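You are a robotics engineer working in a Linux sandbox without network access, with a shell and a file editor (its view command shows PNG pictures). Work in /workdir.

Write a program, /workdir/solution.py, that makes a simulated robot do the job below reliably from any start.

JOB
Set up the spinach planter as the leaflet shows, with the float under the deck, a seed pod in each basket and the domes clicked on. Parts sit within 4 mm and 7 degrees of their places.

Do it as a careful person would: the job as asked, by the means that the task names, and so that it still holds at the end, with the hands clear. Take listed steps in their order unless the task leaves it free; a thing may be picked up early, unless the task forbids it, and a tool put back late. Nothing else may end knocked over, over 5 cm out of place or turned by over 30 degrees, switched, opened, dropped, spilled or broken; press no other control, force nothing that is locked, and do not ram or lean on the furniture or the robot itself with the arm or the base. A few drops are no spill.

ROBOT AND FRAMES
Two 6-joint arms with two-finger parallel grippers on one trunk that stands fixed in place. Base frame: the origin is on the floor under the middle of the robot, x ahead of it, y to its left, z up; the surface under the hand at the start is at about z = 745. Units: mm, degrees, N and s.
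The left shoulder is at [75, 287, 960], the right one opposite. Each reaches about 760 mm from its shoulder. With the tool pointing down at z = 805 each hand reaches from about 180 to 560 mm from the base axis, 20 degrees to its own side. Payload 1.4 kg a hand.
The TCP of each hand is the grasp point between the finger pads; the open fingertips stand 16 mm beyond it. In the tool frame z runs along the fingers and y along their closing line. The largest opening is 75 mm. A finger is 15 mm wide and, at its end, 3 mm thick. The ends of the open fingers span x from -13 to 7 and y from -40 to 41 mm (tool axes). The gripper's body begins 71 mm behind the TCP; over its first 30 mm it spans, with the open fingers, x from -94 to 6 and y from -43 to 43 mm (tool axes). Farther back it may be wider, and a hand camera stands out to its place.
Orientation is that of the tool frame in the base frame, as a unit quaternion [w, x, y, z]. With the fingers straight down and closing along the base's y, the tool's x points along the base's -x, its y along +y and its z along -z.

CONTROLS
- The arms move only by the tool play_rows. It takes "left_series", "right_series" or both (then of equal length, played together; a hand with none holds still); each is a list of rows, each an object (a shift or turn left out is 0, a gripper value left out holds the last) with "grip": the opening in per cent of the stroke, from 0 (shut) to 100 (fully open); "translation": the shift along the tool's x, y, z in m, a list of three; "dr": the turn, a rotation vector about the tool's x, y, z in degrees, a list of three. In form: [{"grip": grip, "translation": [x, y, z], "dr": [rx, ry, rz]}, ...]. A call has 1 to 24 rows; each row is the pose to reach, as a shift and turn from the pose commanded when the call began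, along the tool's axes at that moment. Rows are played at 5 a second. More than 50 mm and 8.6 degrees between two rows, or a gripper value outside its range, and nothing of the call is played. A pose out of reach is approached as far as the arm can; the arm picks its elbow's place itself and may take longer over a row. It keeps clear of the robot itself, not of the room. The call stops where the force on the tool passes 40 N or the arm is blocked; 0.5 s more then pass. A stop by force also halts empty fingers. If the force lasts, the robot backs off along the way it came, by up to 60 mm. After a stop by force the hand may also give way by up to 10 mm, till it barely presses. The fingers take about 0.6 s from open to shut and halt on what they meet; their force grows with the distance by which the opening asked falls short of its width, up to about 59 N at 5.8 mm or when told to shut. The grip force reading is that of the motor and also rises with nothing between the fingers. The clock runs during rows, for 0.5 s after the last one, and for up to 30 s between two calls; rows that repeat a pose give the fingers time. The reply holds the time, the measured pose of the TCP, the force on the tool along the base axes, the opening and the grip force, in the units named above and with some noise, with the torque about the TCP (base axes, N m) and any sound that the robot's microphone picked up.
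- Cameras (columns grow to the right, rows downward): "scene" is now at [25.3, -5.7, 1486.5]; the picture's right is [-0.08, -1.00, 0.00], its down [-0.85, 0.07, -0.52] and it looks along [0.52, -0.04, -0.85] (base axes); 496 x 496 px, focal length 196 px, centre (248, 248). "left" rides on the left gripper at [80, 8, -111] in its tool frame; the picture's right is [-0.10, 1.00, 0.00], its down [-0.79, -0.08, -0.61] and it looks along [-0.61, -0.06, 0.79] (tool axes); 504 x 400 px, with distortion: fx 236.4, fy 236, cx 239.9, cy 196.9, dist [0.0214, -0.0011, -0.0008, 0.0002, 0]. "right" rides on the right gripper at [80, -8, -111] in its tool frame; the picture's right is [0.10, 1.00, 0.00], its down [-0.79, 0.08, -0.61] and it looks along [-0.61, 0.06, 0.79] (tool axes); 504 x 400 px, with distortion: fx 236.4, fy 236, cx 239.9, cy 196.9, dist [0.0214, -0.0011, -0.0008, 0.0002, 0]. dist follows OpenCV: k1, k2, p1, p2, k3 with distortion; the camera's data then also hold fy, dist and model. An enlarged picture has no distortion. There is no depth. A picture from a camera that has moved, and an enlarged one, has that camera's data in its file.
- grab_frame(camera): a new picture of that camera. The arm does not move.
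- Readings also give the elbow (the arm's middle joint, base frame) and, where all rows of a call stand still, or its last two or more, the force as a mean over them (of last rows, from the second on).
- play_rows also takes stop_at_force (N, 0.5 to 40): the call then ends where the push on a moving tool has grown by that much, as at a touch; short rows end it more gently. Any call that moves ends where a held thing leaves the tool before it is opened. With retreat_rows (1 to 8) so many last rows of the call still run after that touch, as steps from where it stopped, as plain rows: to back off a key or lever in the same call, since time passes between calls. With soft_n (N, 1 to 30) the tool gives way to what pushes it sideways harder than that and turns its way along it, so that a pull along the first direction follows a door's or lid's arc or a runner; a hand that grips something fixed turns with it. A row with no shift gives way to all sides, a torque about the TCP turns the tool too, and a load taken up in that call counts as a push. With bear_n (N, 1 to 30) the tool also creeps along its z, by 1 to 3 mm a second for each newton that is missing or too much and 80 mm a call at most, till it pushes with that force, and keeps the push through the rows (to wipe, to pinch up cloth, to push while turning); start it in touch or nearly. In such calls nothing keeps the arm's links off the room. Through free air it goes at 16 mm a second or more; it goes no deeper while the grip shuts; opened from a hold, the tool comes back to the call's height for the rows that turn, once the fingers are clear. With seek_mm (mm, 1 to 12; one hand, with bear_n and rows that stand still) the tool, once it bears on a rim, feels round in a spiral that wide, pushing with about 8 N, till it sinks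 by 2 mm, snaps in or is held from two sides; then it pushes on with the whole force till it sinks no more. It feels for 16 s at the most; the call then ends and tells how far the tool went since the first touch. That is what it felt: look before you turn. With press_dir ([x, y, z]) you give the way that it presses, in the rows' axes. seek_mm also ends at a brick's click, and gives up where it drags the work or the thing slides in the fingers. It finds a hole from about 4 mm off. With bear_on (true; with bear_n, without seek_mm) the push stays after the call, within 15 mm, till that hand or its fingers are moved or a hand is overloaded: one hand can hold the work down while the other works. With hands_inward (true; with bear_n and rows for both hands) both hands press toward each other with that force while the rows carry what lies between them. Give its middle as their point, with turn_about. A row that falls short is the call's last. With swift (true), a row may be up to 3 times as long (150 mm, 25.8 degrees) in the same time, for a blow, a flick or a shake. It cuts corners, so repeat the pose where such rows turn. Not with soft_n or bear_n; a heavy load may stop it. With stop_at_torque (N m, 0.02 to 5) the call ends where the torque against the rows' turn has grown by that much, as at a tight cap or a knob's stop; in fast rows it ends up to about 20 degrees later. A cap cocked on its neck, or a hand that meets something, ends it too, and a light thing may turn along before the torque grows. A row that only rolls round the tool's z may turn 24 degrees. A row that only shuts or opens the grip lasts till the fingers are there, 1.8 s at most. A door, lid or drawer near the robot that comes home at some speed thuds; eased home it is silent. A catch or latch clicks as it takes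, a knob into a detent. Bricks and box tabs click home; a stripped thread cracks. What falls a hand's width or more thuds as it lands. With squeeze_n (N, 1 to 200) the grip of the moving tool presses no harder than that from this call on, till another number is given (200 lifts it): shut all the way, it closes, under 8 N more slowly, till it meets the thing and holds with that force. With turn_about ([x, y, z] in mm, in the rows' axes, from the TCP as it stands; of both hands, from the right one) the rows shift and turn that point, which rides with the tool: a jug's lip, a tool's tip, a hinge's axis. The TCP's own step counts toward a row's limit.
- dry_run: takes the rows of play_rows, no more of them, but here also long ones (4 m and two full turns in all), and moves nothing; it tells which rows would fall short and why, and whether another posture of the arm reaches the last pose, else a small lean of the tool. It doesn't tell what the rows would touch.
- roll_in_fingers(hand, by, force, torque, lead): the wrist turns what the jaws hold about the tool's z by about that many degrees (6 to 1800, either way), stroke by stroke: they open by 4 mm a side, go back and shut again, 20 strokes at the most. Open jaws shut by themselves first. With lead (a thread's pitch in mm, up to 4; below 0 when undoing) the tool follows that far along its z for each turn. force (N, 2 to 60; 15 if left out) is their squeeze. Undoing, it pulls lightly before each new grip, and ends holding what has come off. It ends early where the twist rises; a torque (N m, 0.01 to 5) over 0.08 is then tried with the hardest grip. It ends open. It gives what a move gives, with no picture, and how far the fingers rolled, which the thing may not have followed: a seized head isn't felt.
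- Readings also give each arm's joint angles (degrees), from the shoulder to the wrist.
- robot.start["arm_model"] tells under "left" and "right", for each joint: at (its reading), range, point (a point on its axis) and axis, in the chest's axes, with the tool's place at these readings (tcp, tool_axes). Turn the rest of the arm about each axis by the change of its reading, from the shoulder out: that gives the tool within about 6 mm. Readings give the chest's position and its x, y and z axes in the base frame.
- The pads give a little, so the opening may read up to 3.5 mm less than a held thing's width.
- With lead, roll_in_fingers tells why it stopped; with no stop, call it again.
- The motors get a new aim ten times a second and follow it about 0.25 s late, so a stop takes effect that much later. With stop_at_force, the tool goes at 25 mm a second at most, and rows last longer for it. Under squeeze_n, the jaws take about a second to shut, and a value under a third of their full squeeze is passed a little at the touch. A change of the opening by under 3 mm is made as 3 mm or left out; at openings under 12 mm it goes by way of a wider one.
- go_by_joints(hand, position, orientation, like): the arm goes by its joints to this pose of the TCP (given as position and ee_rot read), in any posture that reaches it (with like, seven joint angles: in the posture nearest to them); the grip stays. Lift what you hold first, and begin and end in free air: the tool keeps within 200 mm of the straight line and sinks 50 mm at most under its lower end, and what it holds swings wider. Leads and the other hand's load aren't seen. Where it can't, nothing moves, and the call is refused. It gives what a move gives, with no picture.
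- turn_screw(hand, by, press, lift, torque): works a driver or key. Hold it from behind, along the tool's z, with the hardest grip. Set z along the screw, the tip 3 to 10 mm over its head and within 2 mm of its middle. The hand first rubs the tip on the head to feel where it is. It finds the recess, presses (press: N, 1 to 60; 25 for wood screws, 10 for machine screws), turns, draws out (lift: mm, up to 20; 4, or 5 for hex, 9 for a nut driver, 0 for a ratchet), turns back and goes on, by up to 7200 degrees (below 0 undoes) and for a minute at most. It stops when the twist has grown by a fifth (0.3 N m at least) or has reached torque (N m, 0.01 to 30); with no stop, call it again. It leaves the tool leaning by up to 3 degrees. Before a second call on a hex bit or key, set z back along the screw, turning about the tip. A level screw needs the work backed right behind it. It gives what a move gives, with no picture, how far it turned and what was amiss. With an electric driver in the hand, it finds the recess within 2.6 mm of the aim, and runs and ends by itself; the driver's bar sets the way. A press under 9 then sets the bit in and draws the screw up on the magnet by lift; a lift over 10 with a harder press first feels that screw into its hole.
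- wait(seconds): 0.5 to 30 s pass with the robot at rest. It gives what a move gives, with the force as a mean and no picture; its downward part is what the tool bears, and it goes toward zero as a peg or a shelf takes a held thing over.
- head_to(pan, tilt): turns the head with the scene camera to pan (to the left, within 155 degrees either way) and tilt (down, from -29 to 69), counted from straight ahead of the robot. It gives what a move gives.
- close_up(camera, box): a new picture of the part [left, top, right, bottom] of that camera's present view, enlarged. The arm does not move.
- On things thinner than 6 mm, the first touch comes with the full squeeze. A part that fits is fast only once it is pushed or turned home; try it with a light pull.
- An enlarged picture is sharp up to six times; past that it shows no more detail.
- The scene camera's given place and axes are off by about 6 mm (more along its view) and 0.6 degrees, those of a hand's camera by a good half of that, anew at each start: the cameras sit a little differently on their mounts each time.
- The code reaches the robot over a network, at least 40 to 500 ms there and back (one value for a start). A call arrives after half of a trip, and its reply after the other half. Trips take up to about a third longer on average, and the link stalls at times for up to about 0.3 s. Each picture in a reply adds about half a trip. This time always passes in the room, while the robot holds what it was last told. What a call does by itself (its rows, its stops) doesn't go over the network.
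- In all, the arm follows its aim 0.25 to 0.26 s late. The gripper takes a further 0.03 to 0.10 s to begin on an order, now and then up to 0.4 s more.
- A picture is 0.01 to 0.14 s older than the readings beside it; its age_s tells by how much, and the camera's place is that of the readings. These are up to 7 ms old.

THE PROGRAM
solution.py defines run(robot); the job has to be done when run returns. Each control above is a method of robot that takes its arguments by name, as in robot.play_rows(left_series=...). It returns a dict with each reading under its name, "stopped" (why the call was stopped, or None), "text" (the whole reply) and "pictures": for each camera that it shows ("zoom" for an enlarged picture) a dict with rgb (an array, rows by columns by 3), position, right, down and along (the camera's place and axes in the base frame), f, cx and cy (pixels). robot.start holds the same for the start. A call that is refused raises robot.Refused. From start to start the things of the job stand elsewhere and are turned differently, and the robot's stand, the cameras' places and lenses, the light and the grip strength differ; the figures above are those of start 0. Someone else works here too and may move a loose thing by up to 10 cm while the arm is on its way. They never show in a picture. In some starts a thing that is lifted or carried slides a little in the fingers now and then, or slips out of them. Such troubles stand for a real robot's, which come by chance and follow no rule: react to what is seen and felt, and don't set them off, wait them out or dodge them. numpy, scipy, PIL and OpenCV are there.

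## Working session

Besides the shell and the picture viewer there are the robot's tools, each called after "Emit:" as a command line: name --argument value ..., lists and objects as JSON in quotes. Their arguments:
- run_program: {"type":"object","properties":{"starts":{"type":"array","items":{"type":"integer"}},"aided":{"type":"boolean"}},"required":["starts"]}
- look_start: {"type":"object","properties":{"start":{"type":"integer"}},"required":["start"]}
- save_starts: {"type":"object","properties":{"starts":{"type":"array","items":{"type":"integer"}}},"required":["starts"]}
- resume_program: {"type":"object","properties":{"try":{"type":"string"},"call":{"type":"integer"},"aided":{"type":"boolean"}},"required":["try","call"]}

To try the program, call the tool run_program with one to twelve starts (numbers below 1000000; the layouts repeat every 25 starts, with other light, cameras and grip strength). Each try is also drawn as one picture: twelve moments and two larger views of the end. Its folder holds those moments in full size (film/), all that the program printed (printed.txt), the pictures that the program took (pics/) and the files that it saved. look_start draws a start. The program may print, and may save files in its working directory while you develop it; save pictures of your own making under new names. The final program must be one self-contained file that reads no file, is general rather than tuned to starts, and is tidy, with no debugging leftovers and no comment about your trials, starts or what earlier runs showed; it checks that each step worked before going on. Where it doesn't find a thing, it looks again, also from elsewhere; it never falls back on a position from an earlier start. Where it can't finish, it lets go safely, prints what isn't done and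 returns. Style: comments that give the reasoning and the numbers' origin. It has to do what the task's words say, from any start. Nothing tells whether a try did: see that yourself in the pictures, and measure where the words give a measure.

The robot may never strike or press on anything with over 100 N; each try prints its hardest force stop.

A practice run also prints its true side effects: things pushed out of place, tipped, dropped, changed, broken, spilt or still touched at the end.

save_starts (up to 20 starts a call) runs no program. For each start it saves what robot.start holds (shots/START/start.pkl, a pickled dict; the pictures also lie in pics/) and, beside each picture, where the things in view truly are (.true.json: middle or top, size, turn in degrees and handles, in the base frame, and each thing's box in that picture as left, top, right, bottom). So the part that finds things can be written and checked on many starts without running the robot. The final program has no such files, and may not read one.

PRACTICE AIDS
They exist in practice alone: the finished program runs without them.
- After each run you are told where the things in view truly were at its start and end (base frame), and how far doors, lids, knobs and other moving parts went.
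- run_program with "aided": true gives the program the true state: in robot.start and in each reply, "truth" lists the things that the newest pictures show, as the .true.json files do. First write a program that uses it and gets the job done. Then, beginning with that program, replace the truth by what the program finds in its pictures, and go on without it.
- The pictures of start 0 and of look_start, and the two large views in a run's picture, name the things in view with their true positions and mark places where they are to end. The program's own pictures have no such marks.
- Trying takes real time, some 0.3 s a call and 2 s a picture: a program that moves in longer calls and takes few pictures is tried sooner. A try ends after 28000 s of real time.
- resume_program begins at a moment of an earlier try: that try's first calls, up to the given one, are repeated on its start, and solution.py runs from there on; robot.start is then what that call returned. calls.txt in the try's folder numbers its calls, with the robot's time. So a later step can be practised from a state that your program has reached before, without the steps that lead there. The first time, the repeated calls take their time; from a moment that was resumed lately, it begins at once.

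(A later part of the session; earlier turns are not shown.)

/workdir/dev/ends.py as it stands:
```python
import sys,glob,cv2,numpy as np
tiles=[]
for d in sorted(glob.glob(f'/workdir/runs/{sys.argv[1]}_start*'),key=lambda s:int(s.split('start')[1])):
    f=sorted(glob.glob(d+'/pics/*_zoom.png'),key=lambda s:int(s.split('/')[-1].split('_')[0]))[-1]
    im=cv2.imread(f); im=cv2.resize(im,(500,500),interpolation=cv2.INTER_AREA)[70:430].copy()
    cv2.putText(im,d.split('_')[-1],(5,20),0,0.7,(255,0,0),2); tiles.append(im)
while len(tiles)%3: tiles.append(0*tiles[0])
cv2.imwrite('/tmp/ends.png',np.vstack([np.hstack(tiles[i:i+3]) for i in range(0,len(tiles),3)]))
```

View /tmp/m.png

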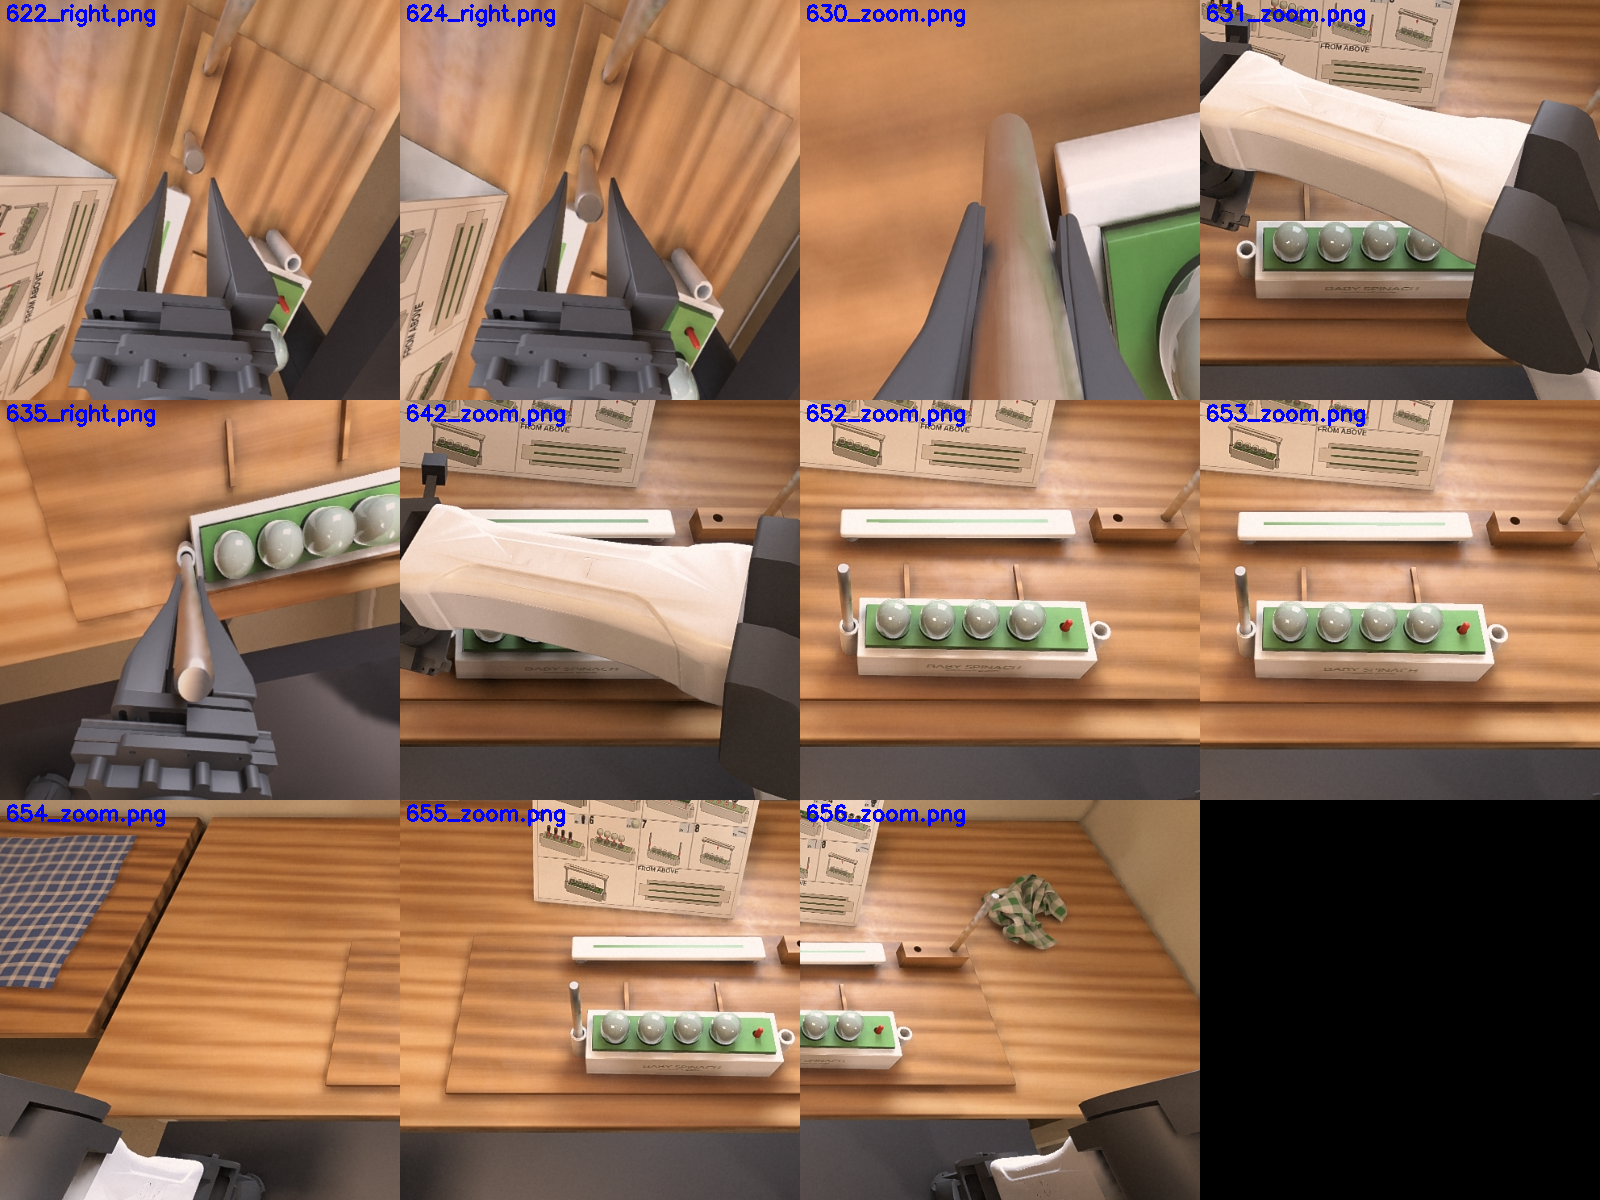

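Emit:
run_program --starts '[130,131,132,133,135,136,137,138,139,140,141,142]' --aided false

```text
start 130: the program ran to its end; ended at 1148 s after 687 calls; force stops 0; side effects: none; picture: runs/044_start130/film.png
truly, at the start (base frame, mm): water float middle [624.0, -485.0, 792.0], turned -116.0 degrees; planter deck middle [516.0, -80.0, 775.0], turned -90.0 degrees; net basket middle [329.0, 145.0, 772.0], turned -122.0 degrees; spinach seed pod middle [649.0, 224.0, 788.0], turned 169.0 degrees; net basket middle [353.0, 319.0, 772.0], turned 137.0 degrees; spinach seed pod middle [474.0, 335.0, 757.0], turned -171.0 degrees; net basket middle [565.0, 376.0, 773.0], turned 4.0 degrees; spinach seed pod middle [456.0, 148.0, 788.0], turned 92.0 degrees; net basket middle [477.0, 204.0, 784.0], turned -53.0 degrees; spinach seed pod middle [370.0, 256.0, 788.0], turned -88.0 degrees; lamp post middle [616.0, -328.0, 857.0], turned -90.0 degrees; lamp post middle [616.0, -402.0, 857.0], turned -90.0 degrees; grow light bar middle [611.0, -80.0, 776.0], turned -90.0 degrees; grow dome middle [387.0, -485.0, 768.0], turned -176.0 degrees; grow dome middle [561.0, -497.0, 762.0], turned 27.0 degrees; grow dome middle [425.0, -361.0, 774.0], turned 156.0 degrees
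truly, at the end (base frame, mm): water float middle [416.0, -195.0, 808.0], turned -26.0 degrees; planter deck middle [417.0, -79.0, 827.0], turned -90.0 degrees; net basket middle [417.0, -139.0, 822.0], turned -137.0 degrees; spinach seed pod middle [417.0, -29.0, 830.0], turned 76.0 degrees; net basket middle [417.0, -84.0, 822.0], turned 135.0 degrees; spinach seed pod middle [417.0, 28.0, 830.0], turned 159.0 degrees; net basket middle [417.0, 28.0, 822.0], turned -80.0 degrees; spinach seed pod middle [416.0, -84.0, 830.0], turned 50.0 degrees; net basket middle [418.0, -29.0, 822.0], turned -71.0 degrees; spinach seed pod middle [417.0, -140.0, 830.0], turned -112.0 degrees; lamp post middle [416.0, -244.0, 877.0], turned -60.0 degrees; lamp post middle [416.0, 84.0, 877.0], turned -15.0 degrees; grow light bar middle [415.0, -80.0, 972.0], turned -90.0 degrees; grow dome middle [418.0, -29.0, 861.0], turned -130.0 degrees; grow dome middle [417.0, -139.0, 861.0], turned 89.0 degrees; grow dome middle [417.0, 28.0, 861.0], turned 171.0 degrees
the dome is not where it was seen; trying again
The planter is set up.

start 131: the program ran to its end; ended at 1147 s after 654 calls; force stops 0; side effects: none; picture: runs/044_start131/film.png
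truly, at the start (base frame, mm): water float middle [357.0, -180.0, 804.0], turned -68.0 degrees; planter deck middle [466.0, 70.0, 775.0], turned -90.0 degrees; net basket middle [288.0, 473.0, 772.0], turned -35.0 degrees; spinach seed pod middle [496.0, 352.0, 788.0], turned -27.0 degrees; net basket middle [273.0, 389.0, 772.0], turned -48.0 degrees; spinach seed pod middle [531.0, 490.0, 776.0], turned 12.0 degrees; net basket middle [647.0, 367.0, 762.0], turned 78.0 degrees; spinach seed pod middle [546.0, 404.0, 788.0], turned 58.0 degrees; net basket middle [373.0, 302.0, 784.0], turned 96.0 degrees; spinach seed pod middle [494.0, 413.0, 788.0], turned 176.0 degrees; lamp post middle [566.0, -178.0, 857.0], turned -90.0 degrees; lamp post middle [566.0, -252.0, 857.0], turned -90.0 degrees; grow light bar middle [561.0, 70.0, 776.0], turned -90.0 degrees; grow dome middle [295.0, -323.0, 768.0], turned -108.0 degrees; grow dome middle [431.0, -250.0, 774.0], turned 128.0 degrees; grow dome middle [537.0, -331.0, 768.0], turned 67.0 degrees
truly, at the end (base frame, mm): water float middle [366.0, -45.0, 808.0], turned -38.0 degrees; planter deck middle [365.0, 71.0, 827.0], turned -90.0 degrees; net basket middle [365.0, 66.0, 822.0], turned -64.0 degrees; spinach seed pod middle [365.0, 177.0, 830.0], turned -16.0 degrees; net basket middle [365.0, 10.0, 822.0], turned -87.0 degrees; spinach seed pod middle [364.0, 123.0, 830.0], turned -75.0 degrees; net basket middle [365.0, 177.0, 822.0], turned 41.0 degrees; spinach seed pod middle [365.0, 66.0, 830.0], turned -13.0 degrees; net basket middle [364.0, 123.0, 822.0], turned 69.0 degrees; spinach seed pod middle [365.0, 10.0, 830.0], turned 152.0 degrees; lamp post middle [366.0, -94.0, 877.0], turned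 -60.0 degrees; lamp post middle [366.0, 234.0, 877.0], turned -75.0 degrees; grow light bar middle [365.0, 70.0, 972.0], turned -90.0 degrees; grow dome middle [365.0, 177.0, 861.0], turned 31.0 degrees; grow dome middle [365.0, 10.0, 861.0], turned 171.0 degrees; grow dome middle [365.0, 66.0, 861.0], turned -157.0 degrees
the basket is not where it was seen; trying again
The planter is set up.

start 132: the program ran to its end; ended at 1243 s after 773 calls; force stops 0; side effects: none; picture: runs/044_start132/film.png
truly, at the start (base frame, mm): water float middle [362.0, -261.0, 804.0], turned 83.0 degrees; planter deck middle [516.0, 70.0, 775.0], turned -90.0 degrees; net basket middle [359.0, 486.0, 772.0], turned -99.0 degrees; spinach seed pod middle [531.0, 329.0, 788.0], turned -138.0 degrees; net basket middle [348.0, 383.0, 784.0], turned -90.0 degrees; spinach seed pod middle [515.0, 387.0, 788.0], turned -99.0 degrees; net basket middle [674.0, 461.0, 772.0], turned 19.0 degrees; spinach seed pod middle [658.0, 393.0, 788.0], turned -13.0 degrees; net basket middle [459.0, 408.0, 784.0], turned -106.0 degrees; spinach seed pod middle [548.0, 442.0, 788.0], turned -147.0 degrees; lamp post middle [616.0, -178.0, 857.0], turned -90.0 degrees; lamp post middle [616.0, -252.0, 857.0], turned -90.0 degrees; grow light bar middle [611.0, 70.0, 776.0], turned -90.0 degrees; grow dome middle [432.0, -382.0, 762.0], turned -83.0 degrees; grow dome middle [348.0, -330.0, 768.0], turned -77.0 degrees; grow dome middle [480.0, -224.0, 774.0], turned 166.0 degrees
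truly, at the end (base frame, mm): water float middle [416.0, -44.0, 808.0], turned 68.0 degrees; planter deck middle [417.0, 71.0, 827.0], turned -90.0 degrees; net basket middle [417.0, 10.0, 822.0], turned -110.0 degrees; spinach seed pod middle [417.0, 9.0, 830.0], turned -167.0 degrees; net basket middle [417.0, 66.0, 822.0], turned -120.0 degrees; spinach seed pod middle [417.0, 66.0, 830.0], turned -140.0 degrees; net basket middle [418.0, 179.0, 822.0], turned -26.0 degrees; spinach seed pod middle [418.0, 178.0, 830.0], turned -88.0 degrees; net basket middle [417.0, 123.0, 822.0], turned -153.0 degrees; spinach seed pod middle [417.0, 123.0, 830.0], turned 180.0 degrees; lamp post middle [416.0, -94.0, 877.0], turned -60.0 degrees; lamp post middle [416.0, 234.0, 877.0], turned -90.0 degrees; grow light bar middle [415.0, 70.0, 972.0], turned -90.0 degrees; grow dome middle [417.0, 10.0, 861.0], turned -37.0 degrees; grow dome middle [417.0, 123.0, 861.0], turned 128.0 degrees; grow dome middle [417.0, 66.0, 861.0], turned 166.0 degrees
the basket sits askew in the fingers; trying again
no place for the hands to pass the dome; trying again
the dome sits askew in the fingers; trying again
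the post ended 12 mm above and 7 mm beside its place; trying again
The planter is set up.

start 133: the program ran to its end; ended at 1104 s after 649 calls; force stops 0; side effects: none; picture: runs/044_start133/film.png
truly, at the start (base frame, mm): water float middle [538.0, -283.0, 804.0], turned -2.0 degrees; planter deck middle [516.0, -30.0, 775.0], turned -90.0 degrees; net basket middle [559.0, 293.0, 784.0], turned -162.0 degrees; spinach seed pod middle [558.0, 388.0, 757.0], turned -179.0 degrees; net basket middle [325.0, 218.0, 772.0], turned -89.0 degrees; spinach seed pod middle [410.0, 370.0, 776.0], turned 99.0 degrees; net basket middle [680.0, 235.0, 772.0], turned -158.0 degrees; spinach seed pod middle [461.0, 228.0, 788.0], turned -142.0 degrees; net basket middle [650.0, 368.0, 772.0], turned -149.0 degrees; spinach seed pod middle [329.0, 312.0, 776.0], turned 38.0 degrees; lamp post middle [616.0, -278.0, 857.0], turned -90.0 degrees; lamp post middle [616.0, -352.0, 857.0], turned -90.0 degrees; grow light bar middle [611.0, -30.0, 776.0], turned -90.0 degrees; grow dome middle [346.0, -424.0, 768.0], turned 11.0 degrees; grow dome middle [541.0, -391.0, 774.0], turned 107.0 degrees; grow dome middle [402.0, -349.0, 774.0], turned 128.0 degrees
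truly, at the end (base frame, mm): water float middle [415.0, -145.0, 808.0], turned 0.0 degrees; planter deck middle [416.0, -29.0, 827.0], turned -90.0 degrees; net basket middle [415.0, -90.0, 822.0], turned -134.0 degrees; spinach seed pod middle [416.0, 78.0, 830.0], turned 138.0 degrees; net basket middle [416.0, -34.0, 822.0], turned -105.0 degrees; spinach seed pod middle [415.0, -90.0, 830.0], turned -141.0 degrees; net basket middle [415.0, 78.0, 822.0], turned 130.0 degrees; spinach seed pod middle [417.0, 23.0, 830.0], turned -95.0 degrees; net basket middle [417.0, 23.0, 822.0], turned 92.0 degrees; spinach seed pod middle [415.0, -34.0, 830.0], turned 38.0 degrees; lamp post middle [416.0, -194.0, 877.0], turned -93.0 degrees; lamp post middle [416.0, 134.0, 877.0], turned -30.0 degrees; grow light bar middle [415.0, -30.0, 972.0], turned -90.0 degrees; grow dome middle [415.0, 78.0, 861.0], turned 61.0 degrees; grow dome middle [417.0, 23.0, 861.0], turned 138.0 degrees; grow dome middle [416.0, -34.0, 861.0], turned 112.0 degrees
The planter is set up.

start 135: the program ran to its end; ended at 1165 s after 742 calls; force stops 0; side effects: none; picture: runs/044_start135/film.png
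truly, at the start (base frame, mm): water float middle [499.0, -298.0, 804.0], turned 15.0 degrees; planter deck middle [466.0, 20.0, 775.0], turned -90.0 degrees; net basket middle [422.0, 281.0, 784.0], turned -169.0 degrees; spinach seed pod middle [614.0, 370.0, 788.0], turned -56.0 degrees; net basket middle [542.0, 431.0, 772.0], turned 109.0 degrees; spinach seed pod middle [578.0, 291.0, 788.0], turned -12.0 degrees; net basket middle [418.0, 364.0, 784.0], turned -5.0 degrees; spinach seed pod middle [636.0, 308.0, 776.0], turned 116.0 degrees; net basket middle [316.0, 335.0, 784.0], turned 138.0 degrees; spinach seed pod middle [487.0, 392.0, 788.0], turned 1.0 degrees; lamp post middle [566.0, -228.0, 857.0], turned -90.0 degrees; lamp post middle [566.0, -302.0, 857.0], turned -90.0 degrees; grow light bar middle [561.0, 20.0, 776.0], turned -90.0 degrees; grow dome middle [517.0, -385.0, 762.0], turned 38.0 degrees; grow dome middle [385.0, -387.0, 762.0], turned 177.0 degrees; grow dome middle [410.0, -260.0, 774.0], turned 75.0 degrees
truly, at the end (base frame, mm): water float middle [366.0, -94.0, 808.0], turned 60.0 degrees; planter deck middle [366.0, 19.0, 827.0], turned -90.0 degrees; net basket middle [368.0, 70.0, 822.0], turned 164.0 degrees; spinach seed pod middle [368.0, 70.0, 830.0], turned -22.0 degrees; net basket middle [367.0, 127.0, 822.0], turned 33.0 degrees; spinach seed pod middle [368.0, 15.0, 830.0], turned -68.0 degrees; net basket middle [368.0, 15.0, 822.0], turned -14.0 degrees; spinach seed pod middle [368.0, 127.0, 830.0], turned 51.0 degrees; net basket middle [368.0, -43.0, 822.0], turned 105.0 degrees; spinach seed pod middle [368.0, -43.0, 830.0], turned -8.0 degrees; lamp post middle [366.0, -144.0, 877.0], turned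 -59.0 degrees; lamp post middle [366.0, 184.0, 877.0], turned -30.0 degrees; grow light bar middle [365.0, 20.0, 972.0], turned -90.0 degrees; grow dome middle [368.0, 70.0, 861.0], turned 69.0 degrees; grow dome middle [367.0, 127.0, 861.0], turned -86.0 degrees; grow dome middle [368.0, 15.0, 861.0], turned 98.0 degrees
the dome is not seen where the fingers should have it; trying again
The planter is set up.

start 136: the program ran to its end; ended at 1328 s after 664 calls; force stops 0; side effects: none; picture: runs/044_start136/film.png
truly, at the start (base frame, mm): water float middle [280.0, -606.0, 756.0], turned 174.0 degrees; planter deck middle [416.0, -130.0, 775.0], turned -90.0 degrees; net basket middle [329.0, 181.0, 784.0], turned -47.0 degrees; spinach seed pod middle [409.0, 261.0, 776.0], turned 34.0 degrees; net basket middle [543.0, 280.0, 772.0], turned 50.0 degrees; spinach seed pod middle [223.0, 142.0, 776.0], turned 53.0 degrees; net basket middle [406.0, 187.0, 784.0], turned -163.0 degrees; spinach seed pod middle [340.0, 270.0, 776.0], turned -116.0 degrees; net basket middle [284.0, 285.0, 763.0], turned 6.0 degrees; spinach seed pod middle [396.0, 92.0, 788.0], turned 20.0 degrees; lamp post middle [516.0, -378.0, 857.0], turned -90.0 degrees; lamp post middle [516.0, -452.0, 857.0], turned -90.0 degrees; grow light bar middle [511.0, -130.0, 776.0], turned -90.0 degrees; grow dome middle [453.0, -411.0, 774.0], turned 2.0 degrees; grow dome middle [301.0, -401.0, 774.0], turned -7.0 degrees; grow dome middle [362.0, -487.0, 774.0], turned 110.0 degrees
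truly, at the end (base frame, mm): water float middle [317.0, -246.0, 808.0], turned -79.0 degrees; planter deck middle [316.0, -131.0, 827.0], turned -90.0 degrees; net basket middle [315.0, -192.0, 822.0], turned -31.0 degrees; spinach seed pod middle [315.0, -25.0, 830.0], turned 4.0 degrees; net basket middle [315.0, -80.0, 822.0], turned 5.0 degrees; spinach seed pod middle [316.0, -136.0, 830.0], turned 65.0 degrees; net basket middle [316.0, -135.0, 822.0], turned -177.0 degrees; spinach seed pod middle [315.0, -80.0, 830.0], turned -129.0 degrees; net basket middle [315.0, -24.0, 822.0], turned -121.0 degrees; spinach seed pod middle [315.0, -192.0, 830.0], turned 50.0 degrees; lamp post middle [316.0, 34.0, 877.0], turned -31.0 degrees; lamp post middle [316.0, -294.0, 877.0], turned -91.0 degrees; grow light bar middle [317.0, -130.0, 972.0], turned -90.0 degrees; grow dome middle [316.0, -135.0, 861.0], turned 47.0 degrees; grow dome middle [315.0, -80.0, 861.0], turned 39.0 degrees; grow dome middle [315.0, -24.0, 861.0], turned -129.0 degrees
the dome is not seen where the fingers should have it; trying again
The planter is set up.

start 137: the program ran to its end; ended at 1076 s after 684 calls; force stops 0; side effects: none; picture: runs/044_start137/film.png
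truly, at the start (base frame, mm): water float middle [335.0, -386.0, 804.0], turned 51.0 degrees; planter deck middle [416.0, -80.0, 775.0], turned -90.0 degrees; net basket middle [458.0, 326.0, 772.0], turned 113.0 degrees; spinach seed pod middle [361.0, 330.0, 776.0], turned 69.0 degrees; net basket middle [250.0, 276.0, 784.0], turned 120.0 degrees; spinach seed pod middle [457.0, 178.0, 788.0], turned -98.0 degrees; net basket middle [280.0, 166.0, 784.0], turned 78.0 degrees; spinach seed pod middle [599.0, 167.0, 757.0], turned 93.0 degrees; net basket middle [361.0, 216.0, 784.0], turned -164.0 degrees; spinach seed pod middle [604.0, 318.0, 757.0], turned 87.0 degrees; lamp post middle [516.0, -328.0, 857.0], turned -90.0 degrees; lamp post middle [516.0, -402.0, 857.0], turned -90.0 degrees; grow light bar middle [511.0, -80.0, 776.0], turned -90.0 degrees; grow dome middle [299.0, -478.0, 769.0], turned 61.0 degrees; grow dome middle [400.0, -440.0, 774.0], turned -117.0 degrees; grow dome middle [262.0, -392.0, 774.0], turned -123.0 degrees
truly, at the end (base frame, mm): water float middle [315.0, -195.0, 808.0], turned 96.0 degrees; planter deck middle [316.0, -79.0, 827.0], turned -90.0 degrees; net basket middle [315.0, -139.0, 822.0], turned 82.0 degrees; spinach seed pod middle [316.0, -140.0, 830.0], turned 22.0 degrees; net basket middle [315.0, -85.0, 822.0], turned 90.0 degrees; spinach seed pod middle [315.0, -84.0, 830.0], turned -113.0 degrees; net basket middle [316.0, 27.0, 822.0], turned 61.0 degrees; spinach seed pod middle [317.0, 28.0, 830.0], turned 70.0 degrees; net basket middle [315.0, -27.0, 822.0], turned 165.0 degrees; spinach seed pod middle [316.0, -27.0, 830.0], turned -13.0 degrees; lamp post middle [316.0, 84.0, 877.0],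 turned 104.0 degrees; lamp post middle [316.0, -244.0, 877.0], turned -58.0 degrees; grow light bar middle [315.0, -79.0, 972.0], turned -90.0 degrees; grow dome middle [315.0, -139.0, 861.0], turned 71.0 degrees; grow dome middle [315.0, -27.0, 861.0], turned 47.0 degrees; grow dome middle [316.0, 27.0, 861.0], turned -78.0 degrees
right arm: the part slipped out of the fingers; trying again
The planter is set up.

start 138: the program ran to its end; ended at 980 s after 664 calls; force stops 0; side effects: none; picture: runs/044_start138/film.png
truly, at the start (base frame, mm): water float middle [526.0, -292.0, 804.0], turned -179.0 degrees; planter deck middle [466.0, 20.0, 775.0], turned -90.0 degrees; net basket middle [329.0, 435.0, 772.0], turned 32.0 degrees; spinach seed pod middle [516.0, 423.0, 776.0], turned 7.0 degrees; net basket middle [301.0, 363.0, 784.0], turned 72.0 degrees; net basket middle [437.0, 280.0, 784.0], turned -127.0 degrees; spinach seed pod middle [578.0, 434.0, 776.0], turned -149.0 degrees; net basket middle [440.0, 377.0, 784.0], turned -111.0 degrees; spinach seed pod middle [542.0, 359.0, 788.0], turned -6.0 degrees; lamp post middle [566.0, -228.0, 857.0], turned -90.0 degrees; lamp post middle [566.0, -302.0, 857.0], turned -90.0 degrees; grow light bar middle [561.0, 20.0, 776.0], turned -90.0 degrees; grow dome middle [384.0, -231.0, 774.0], turned 3.0 degrees; grow dome middle [526.0, -403.0, 762.0], turned -170.0 degrees; grow dome middle [310.0, -389.0, 762.0], turned -100.0 degrees; grow dome middle [408.0, -377.0, 769.0], turned -17.0 degrees
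truly, at the end (base frame, mm): water float middle [365.0, -95.0, 808.0], turned -120.0 degrees; planter deck middle [365.0, 19.0, 827.0], turned -90.0 degrees; net basket middle [366.0, -42.0, 822.0], turned 18.0 degrees; spinach seed pod middle [366.0, -43.0, 830.0], turned -36.0 degrees; net basket middle [364.0, 15.0, 822.0], turned 45.0 degrees; spinach seed pod middle [364.0, 126.0, 830.0], turned 109.0 degrees; net basket middle [365.0, 127.0, 822.0], turned -156.0 degrees; spinach seed pod middle [367.0, 71.0, 830.0], turned 138.0 degrees; net basket middle [366.0, 71.0, 822.0], turned -136.0 degrees; spinach seed pod middle [363.0, 15.0, 830.0], turned -50.0 degrees; lamp post middle [366.0, -144.0, 877.0], turned -60.0 degrees; lamp post middle [366.0, 184.0, 877.0], turned -29.0 degrees; grow light bar middle [365.0, 19.0, 972.0], turned -90.0 degrees; grow dome middle [364.0, 15.0, 861.0], turned 34.0 degrees; grow dome middle [365.0, 127.0, 861.0], turned -169.0 degrees; grow dome middle [366.0, 71.0, 861.0], turned 79.0 degrees
The planter is set up.

start 139: the program ran to its end; ended at 1022 s after 673 calls; force stops 0; side effects: none; picture: runs/044_start139/film.png
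truly, at the start (base frame, mm): water float middle [362.0, -224.0, 804.0], turned 98.0 degrees; planter deck middle [516.0, 20.0, 775.0], turned -90.0 degrees; net basket middle [653.0, 420.0, 772.0], turned -160.0 degrees; spinach seed pod middle [380.0, 265.0, 788.0], turned 89.0 degrees; net basket middle [489.0, 343.0, 784.0], turned 93.0 degrees; spinach seed pod middle [570.0, 393.0, 788.0], turned 133.0 degrees; net basket middle [332.0, 400.0, 772.0], turned -123.0 degrees; spinach seed pod middle [523.0, 435.0, 776.0], turned 6.0 degrees; net basket middle [682.0, 281.0, 772.0], turned -57.0 degrees; spinach seed pod middle [536.0, 290.0, 788.0], turned -21.0 degrees; lamp post middle [616.0, -302.0, 857.0], turned -90.0 degrees; grow light bar middle [611.0, 20.0, 776.0], turned -90.0 degrees; grow dome middle [460.0, -351.0, 774.0], turned -161.0 degrees; grow dome middle [540.0, -302.0, 774.0], turned 52.0 degrees; grow dome middle [471.0, -225.0, 774.0], turned -90.0 degrees; grow dome middle [535.0, -393.0, 762.0], turned -160.0 degrees
truly, at the end (base frame, mm): water float middle [416.0, -96.0, 808.0], turned 129.0 degrees; planter deck middle [416.0, 21.0, 827.0], turned -90.0 degrees; net basket middle [417.0, 72.0, 822.0], turned 66.0 degrees; spinach seed pod middle [416.0, -40.0, 830.0], turned 95.0 degrees; net basket middle [417.0, 15.0, 822.0], turned 177.0 degrees; spinach seed pod middle [415.0, 129.0, 830.0], turned 73.0 degrees; net basket middle [417.0, -41.0, 822.0], turned -154.0 degrees; spinach seed pod middle [417.0, 15.0, 830.0], turned -84.0 degrees; net basket middle [416.0, 128.0, 822.0], turned -23.0 degrees; spinach seed pod middle [416.0, 72.0, 830.0], turned -83.0 degrees; lamp post middle [416.0, -143.0, 877.0], turned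 -60.0 degrees; lamp post middle [416.0, 184.0, 877.0], turned -44.0 degrees; grow light bar middle [416.0, 20.0, 972.0], turned -90.0 degrees; grow dome middle [416.0, 128.0, 861.0], turned -158.0 degrees; grow dome middle [417.0, 15.0, 861.0], turned 69.0 degrees; grow dome middle [417.0, -41.0, 861.0], turned -60.0 degrees
the basket is no longer under the hand; trying again
The planter is set up.

start 140: the program ran to its end; ended at 986 s after 627 calls; force stops 0; side effects: none; picture: runs/044_start140/film.png
truly, at the start (base frame, mm): water float middle [470.0, -383.0, 804.0], turned 106.0 degrees; planter deck middle [516.0, -130.0, 775.0], turned -90.0 degrees; net basket middle [358.0, 111.0, 784.0], turned 9.0 degrees; spinach seed pod middle [448.0, 101.0, 788.0], turned -13.0 degrees; net basket middle [364.0, 278.0, 762.0], turned -178.0 degrees; spinach seed pod middle [416.0, 185.0, 788.0], turned -63.0 degrees; net basket middle [540.0, 291.0, 772.0], turned -99.0 degrees; spinach seed pod middle [548.0, 236.0, 788.0], turned -2.0 degrees; net basket middle [684.0, 216.0, 772.0], turned 72.0 degrees; spinach seed pod middle [681.0, 139.0, 776.0], turned -112.0 degrees; lamp post middle [616.0, -378.0, 857.0], turned -90.0 degrees; lamp post middle [616.0, -452.0, 857.0], turned -90.0 degrees; grow light bar middle [611.0, -130.0, 776.0], turned -90.0 degrees; grow dome middle [371.0, -526.0, 769.0], turned 167.0 degrees; grow dome middle [563.0, -389.0, 774.0], turned -36.0 degrees; grow dome middle [535.0, -494.0, 774.0], turned -103.0 degrees
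truly, at the end (base frame, mm): water float middle [416.0, -245.0, 808.0], turned 120.0 degrees; planter deck middle [416.0, -129.0, 827.0], turned -90.0 degrees; net basket middle [417.0, -189.0, 822.0], turned -101.0 degrees; spinach seed pod middle [417.0, -189.0, 830.0], turned -74.0 degrees; net basket middle [416.0, -78.0, 822.0], turned 27.0 degrees; spinach seed pod middle [415.0, -78.0, 830.0], turned -8.0 degrees; net basket middle [416.0, -133.0, 822.0], turned -110.0 degrees; spinach seed pod middle [416.0, -133.0, 830.0], turned 43.0 degrees; net basket middle [417.0, -21.0, 822.0], turned 13.0 degrees; spinach seed pod middle [418.0, -21.0, 830.0], turned -101.0 degrees; lamp post middle [416.0, 34.0, 877.0], turned -30.0 degrees; lamp post middle [416.0, -294.0, 877.0], turned -59.0 degrees; grow light bar middle [416.0, -129.0, 972.0], turned -90.0 degrees; grow dome middle [416.0, -133.0, 861.0], turned -176.0 degrees; grow dome middle [417.0, -189.0, 861.0], turned 55.0 degrees; grow dome middle [416.0, -78.0, 861.0], turned -41.0 degrees
The planter is set up.

start 141: the program ran to its end; ended at 1259 s after 691 calls; force stops 0; side effects: none; picture: runs/044_start141/film.png
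truly, at the start (base frame, mm): water float middle [462.0, -288.0, 804.0], turned 110.0 degrees; planter deck middle [416.0, -30.0, 775.0], turned -90.0 degrees; net basket middle [309.0, 247.0, 784.0], turned 173.0 degrees; spinach seed pod middle [456.0, 342.0, 788.0], turned -28.0 degrees; net basket middle [338.0, 348.0, 784.0], turned 132.0 degrees; spinach seed pod middle [398.0, 226.0, 788.0], turned -97.0 degrees; net basket middle [225.0, 214.0, 772.0], turned 105.0 degrees; spinach seed pod middle [521.0, 372.0, 776.0], turned 58.0 degrees; lamp post middle [516.0, -278.0, 857.0], turned -90.0 degrees; lamp post middle [516.0, -352.0, 857.0], turned -90.0 degrees; grow light bar middle [511.0, -30.0, 776.0], turned -90.0 degrees; grow dome middle [495.0, -433.0, 762.0], turned -3.0 degrees; grow dome middle [294.0, -318.0, 774.0], turned -70.0 degrees; grow dome middle [377.0, -367.0, 774.0], turned -139.0 degrees; grow dome middle [319.0, -446.0, 762.0], turned 16.0 degrees; planter tank middle [316.0, -30.0, 792.0], turned -90.0 degrees
truly, at the end (base frame, mm): water float middle [315.0, -145.0, 808.0], turned 171.0 degrees; planter deck middle [316.0, -30.0, 827.0], turned -90.0 degrees; net basket middle [316.0, -35.0, 822.0], turned 139.0 degrees; spinach seed pod middle [315.0, -89.0, 830.0], turned -56.0 degrees; net basket middle [315.0, -90.0, 822.0], turned 103.0 degrees; spinach seed pod middle [316.0, 76.0, 830.0], turned -134.0 degrees; net basket middle [317.0, 21.0, 822.0], turned 121.0 degrees; spinach seed pod middle [317.0, 20.0, 830.0], turned 90.0 degrees; net basket middle [316.0, 77.0, 822.0], turned -40.0 degrees; spinach seed pod middle [316.0, -35.0, 830.0], turned -6.0 degrees; lamp post middle [316.0, -194.0, 877.0],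 turned -48.0 degrees; lamp post middle [316.0, 134.0, 877.0], turned -30.0 degrees; grow light bar middle [316.0, -29.0, 972.0], turned -90.0 degrees; grow dome middle [315.0, -90.0, 861.0], turned 59.0 degrees; grow dome middle [316.0, -35.0, 861.0], turned 98.0 degrees; grow dome middle [317.0, 21.0, 861.0], turned -110.0 degrees
right arm: the part slipped out of the fingers; trying again
The planter is set up.

start 142: the program ran to its end; ended at 1078 s after 635 calls; force stops 0; side effects: none; picture: runs/044_start142/film.png
truly, at the start (base frame, mm): water float middle [539.0, -551.0, 792.0], turned 33.0 degrees; planter deck middle [466.0, -130.0, 775.0], turned -90.0 degrees; net basket middle [468.0, 286.0, 772.0], turned -63.0 degrees; spinach seed pod middle [509.0, 92.0, 788.0], turned 46.0 degrees; net basket middle [306.0, 214.0, 784.0], turned 41.0 degrees; spinach seed pod middle [529.0, 278.0, 776.0], turned -43.0 degrees; net basket middle [611.0, 248.0, 784.0], turned 75.0 degrees; spinach seed pod middle [337.0, 107.0, 788.0], turned -104.0 degrees; net basket middle [389.0, 249.0, 784.0], turned -179.0 degrees; spinach seed pod middle [541.0, 205.0, 788.0], turned -157.0 degrees; lamp post middle [566.0, -378.0, 857.0], turned -90.0 degrees; lamp post middle [566.0, -452.0, 857.0], turned -90.0 degrees; grow light bar middle [561.0, -130.0, 776.0], turned -90.0 degrees; grow dome middle [484.0, -433.0, 774.0], turned 175.0 degrees; grow dome middle [303.0, -525.0, 768.0], turned -156.0 degrees; grow dome middle [378.0, -412.0, 774.0], turned 75.0 degrees
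truly, at the end (base frame, mm): water float middle [366.0, -244.0, 808.0], turned 122.0 degrees; planter deck middle [366.0, -129.0, 827.0], turned -90.0 degrees; net basket middle [365.0, -190.0, 822.0], turned -59.0 degrees; spinach seed pod middle [367.0, -78.0, 830.0], turned 18.0 degrees; net basket middle [367.0, -78.0, 822.0], turned 26.0 degrees; spinach seed pod middle [366.0, -133.0, 830.0], turned -89.0 degrees; net basket middle [367.0, -22.0, 822.0], turned 31.0 degrees; spinach seed pod middle [366.0, -189.0, 830.0], turned -89.0 degrees; net basket middle [367.0, -134.0, 822.0], turned 146.0 degrees; spinach seed pod middle [366.0, -22.0, 830.0], turned 173.0 degrees; lamp post middle [366.0, 34.0, 877.0], turned -30.0 degrees; lamp post middle [366.0, -294.0, 877.0], turned -105.0 degrees; grow light bar middle [365.0, -129.0, 972.0], turned -90.0 degrees; grow dome middle [367.0, -134.0, 861.0], turned -6.0 degrees; grow dome middle [365.0, -190.0, 861.0], turned -121.0 degrees; grow dome middle [367.0, -78.0, 861.0], turned 101.0 degrees
The planter is set up.
```

```bash
cd /workdir && python3 dev/ends.py 044 && cmp solution.py /tmp/final_043.py && echo same; cat runs/044_start137/printed.txt runs/044_start141/printed.txt; grep -n "slipped" -B12 -A3 src/40_arm.py
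```

```text
same
right arm: the part slipped out of the fingers; trying again
The planter is set up.
right arm: the part slipped out of the fingers; trying again
The planter is set up.
225-                    series[-1]["grip"] = float(np.clip(grip / 0.75, 0, 100))
226-                motor = np.clip(motor, self.aim[0] - FRICTION[0], self.aim[0] + FRICTION[0])
227-                self.base_angle = np.clip(self.base_angle, motor - BACKLASH, motor + BACKLASH)
228-            self.send(series)
229-
230-    def send(self, series, **options):
231-        try:
232-            self.read(self.robot.play_rows(**{self.hand + "_series": series}, **options))
233-            stopped = self.reply["stopped"] or "out of reach" in self.reply["text"] and "a pose was out of reach"
234-        except self.robot.Refused as refusal:
235-            stopped = str(refusal)
236-        if self.held and self.opening < self.held_width / 2 or "left the tool" in str(stopped):
237:            self.held, stopped = None, "the part slipped out of the fingers"
238-        if stopped:
239-            self.aim, self.aim_known, self.load = self.q.copy(), False, np.zeros(6)
240-            raise Trouble(f"{self.hand} arm: {stopped}")
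```

View /tmp/ends.png

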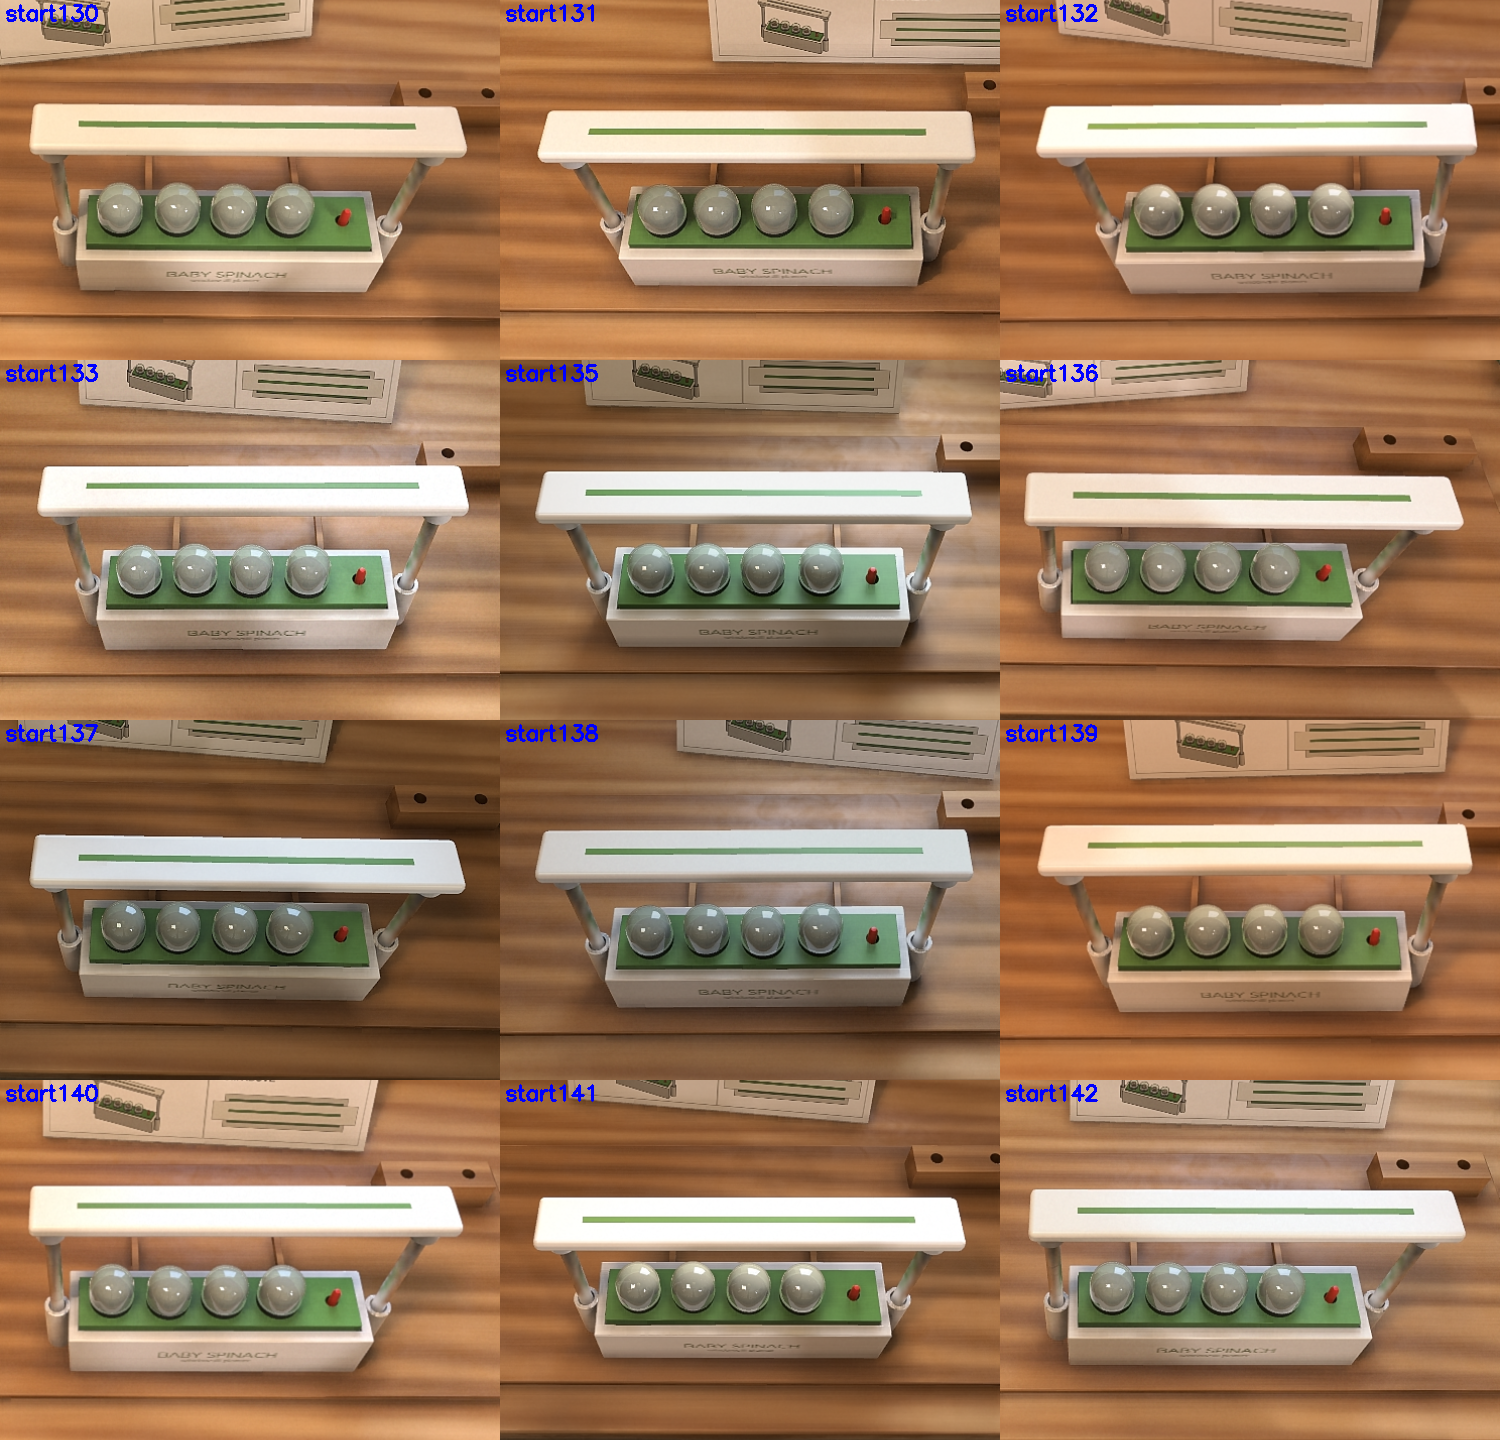

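```bash
cd /workdir && cmp solution.py runs/044_start142/solution.py && cmp solution.py runs/043_start106/solution.py && echo "identical to the tested file"; grep -n "^import\|^from" solution.py; echo ---; grep -nEi "open\(|pickle|imread|imwrite|truth|\bdev\b|debug|TODO" solution.py; echo ---; grep -nE '#|"""' solution.py | grep -Ei "\b(trial|runs?|start [0-9]|starts|practice|earlier)\b"; echo ---; grep -n "print(" solution.py; sed -n 1,32p solution.py; grep -l "trying again" runs/04[34]_start*/printed.txt | wc -l
```

```text
identical to the tested file
15:from collections import namedtuple
16:from copy import copy
17:from functools import lru_cache
18:from itertools import combinations, product
20:import cv2
21:import numpy as np
22:from scipy.linalg import eigh
23:from scipy.spatial import ConvexHull
24:from scipy.spatial.distance import cdist
25:from scipy.spatial.transform import Rotation
---
---
479:# middle of its underside and z up as it ends; the long parts run along y, the float's end at -y.
1144:    """The picture as if seen square on to the x-y plane of T; rows run along x, columns along y."""
2350:        # At a lean of 10 degrees the push runs through the wrist's axis. The lower corner of the tips touches.
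---
2502:                print(f"{trouble}; trying again")
2518:                print(trouble)
2527:        print("The planter is set up.")
2529:        print(f"Giving up: {trouble}.")
2530:        print("Not done:", ", ".join(shape.name for shape in job.scene.wanted) if job.scene else "everything")
"""Set up the spinach planter in the leaflet's order: float, deck, baskets, pods, domes, posts, light bar.

The arms are soft, and their readings are millimetres and degrees off, while the fits leave 1 to 4 mm.
So everything is measured against the tank, by fitting known shapes to the edges in pictures:

1. The scene camera finds the tank and the parts, and each arm calibrates itself by looking at the tank.
2. For each seat a part, an arm and a grasp are chosen that suit both ends. A part that lies the wrong
   way up for either hand is passed from one to the other.
3. The hand camera finds the part again before it is gripped, and once more in the fingers.
4. The part is lined up above its seat and lowered; the soft arm stops short if it catches.
5. With the arms out of sight, the scene camera checks that it sits there. A dome must also have clicked.

Whatever goes wrong on the way raises Trouble: the hands draw back, and the step begins again with a new look.
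"""
from collections import namedtuple
from copy import copy
from functools import lru_cache
from itertools import combinations, product

import cv2
import numpy as np
from scipy.linalg import eigh
from scipy.spatial import ConvexHull
from scipy.spatial.distance import cdist
from scipy.spatial.transform import Rotation

# ---------------------------------------------------------------------------
# Rigid geometry. A pose is a 4 x 4 matrix; lengths are mm, angles degrees.
# ---------------------------------------------------------------------------
X, Y, Z = np.eye(3)
HANDS = ("left", "right")
OTHER = {"left": "right", "right": "left"}
14
```

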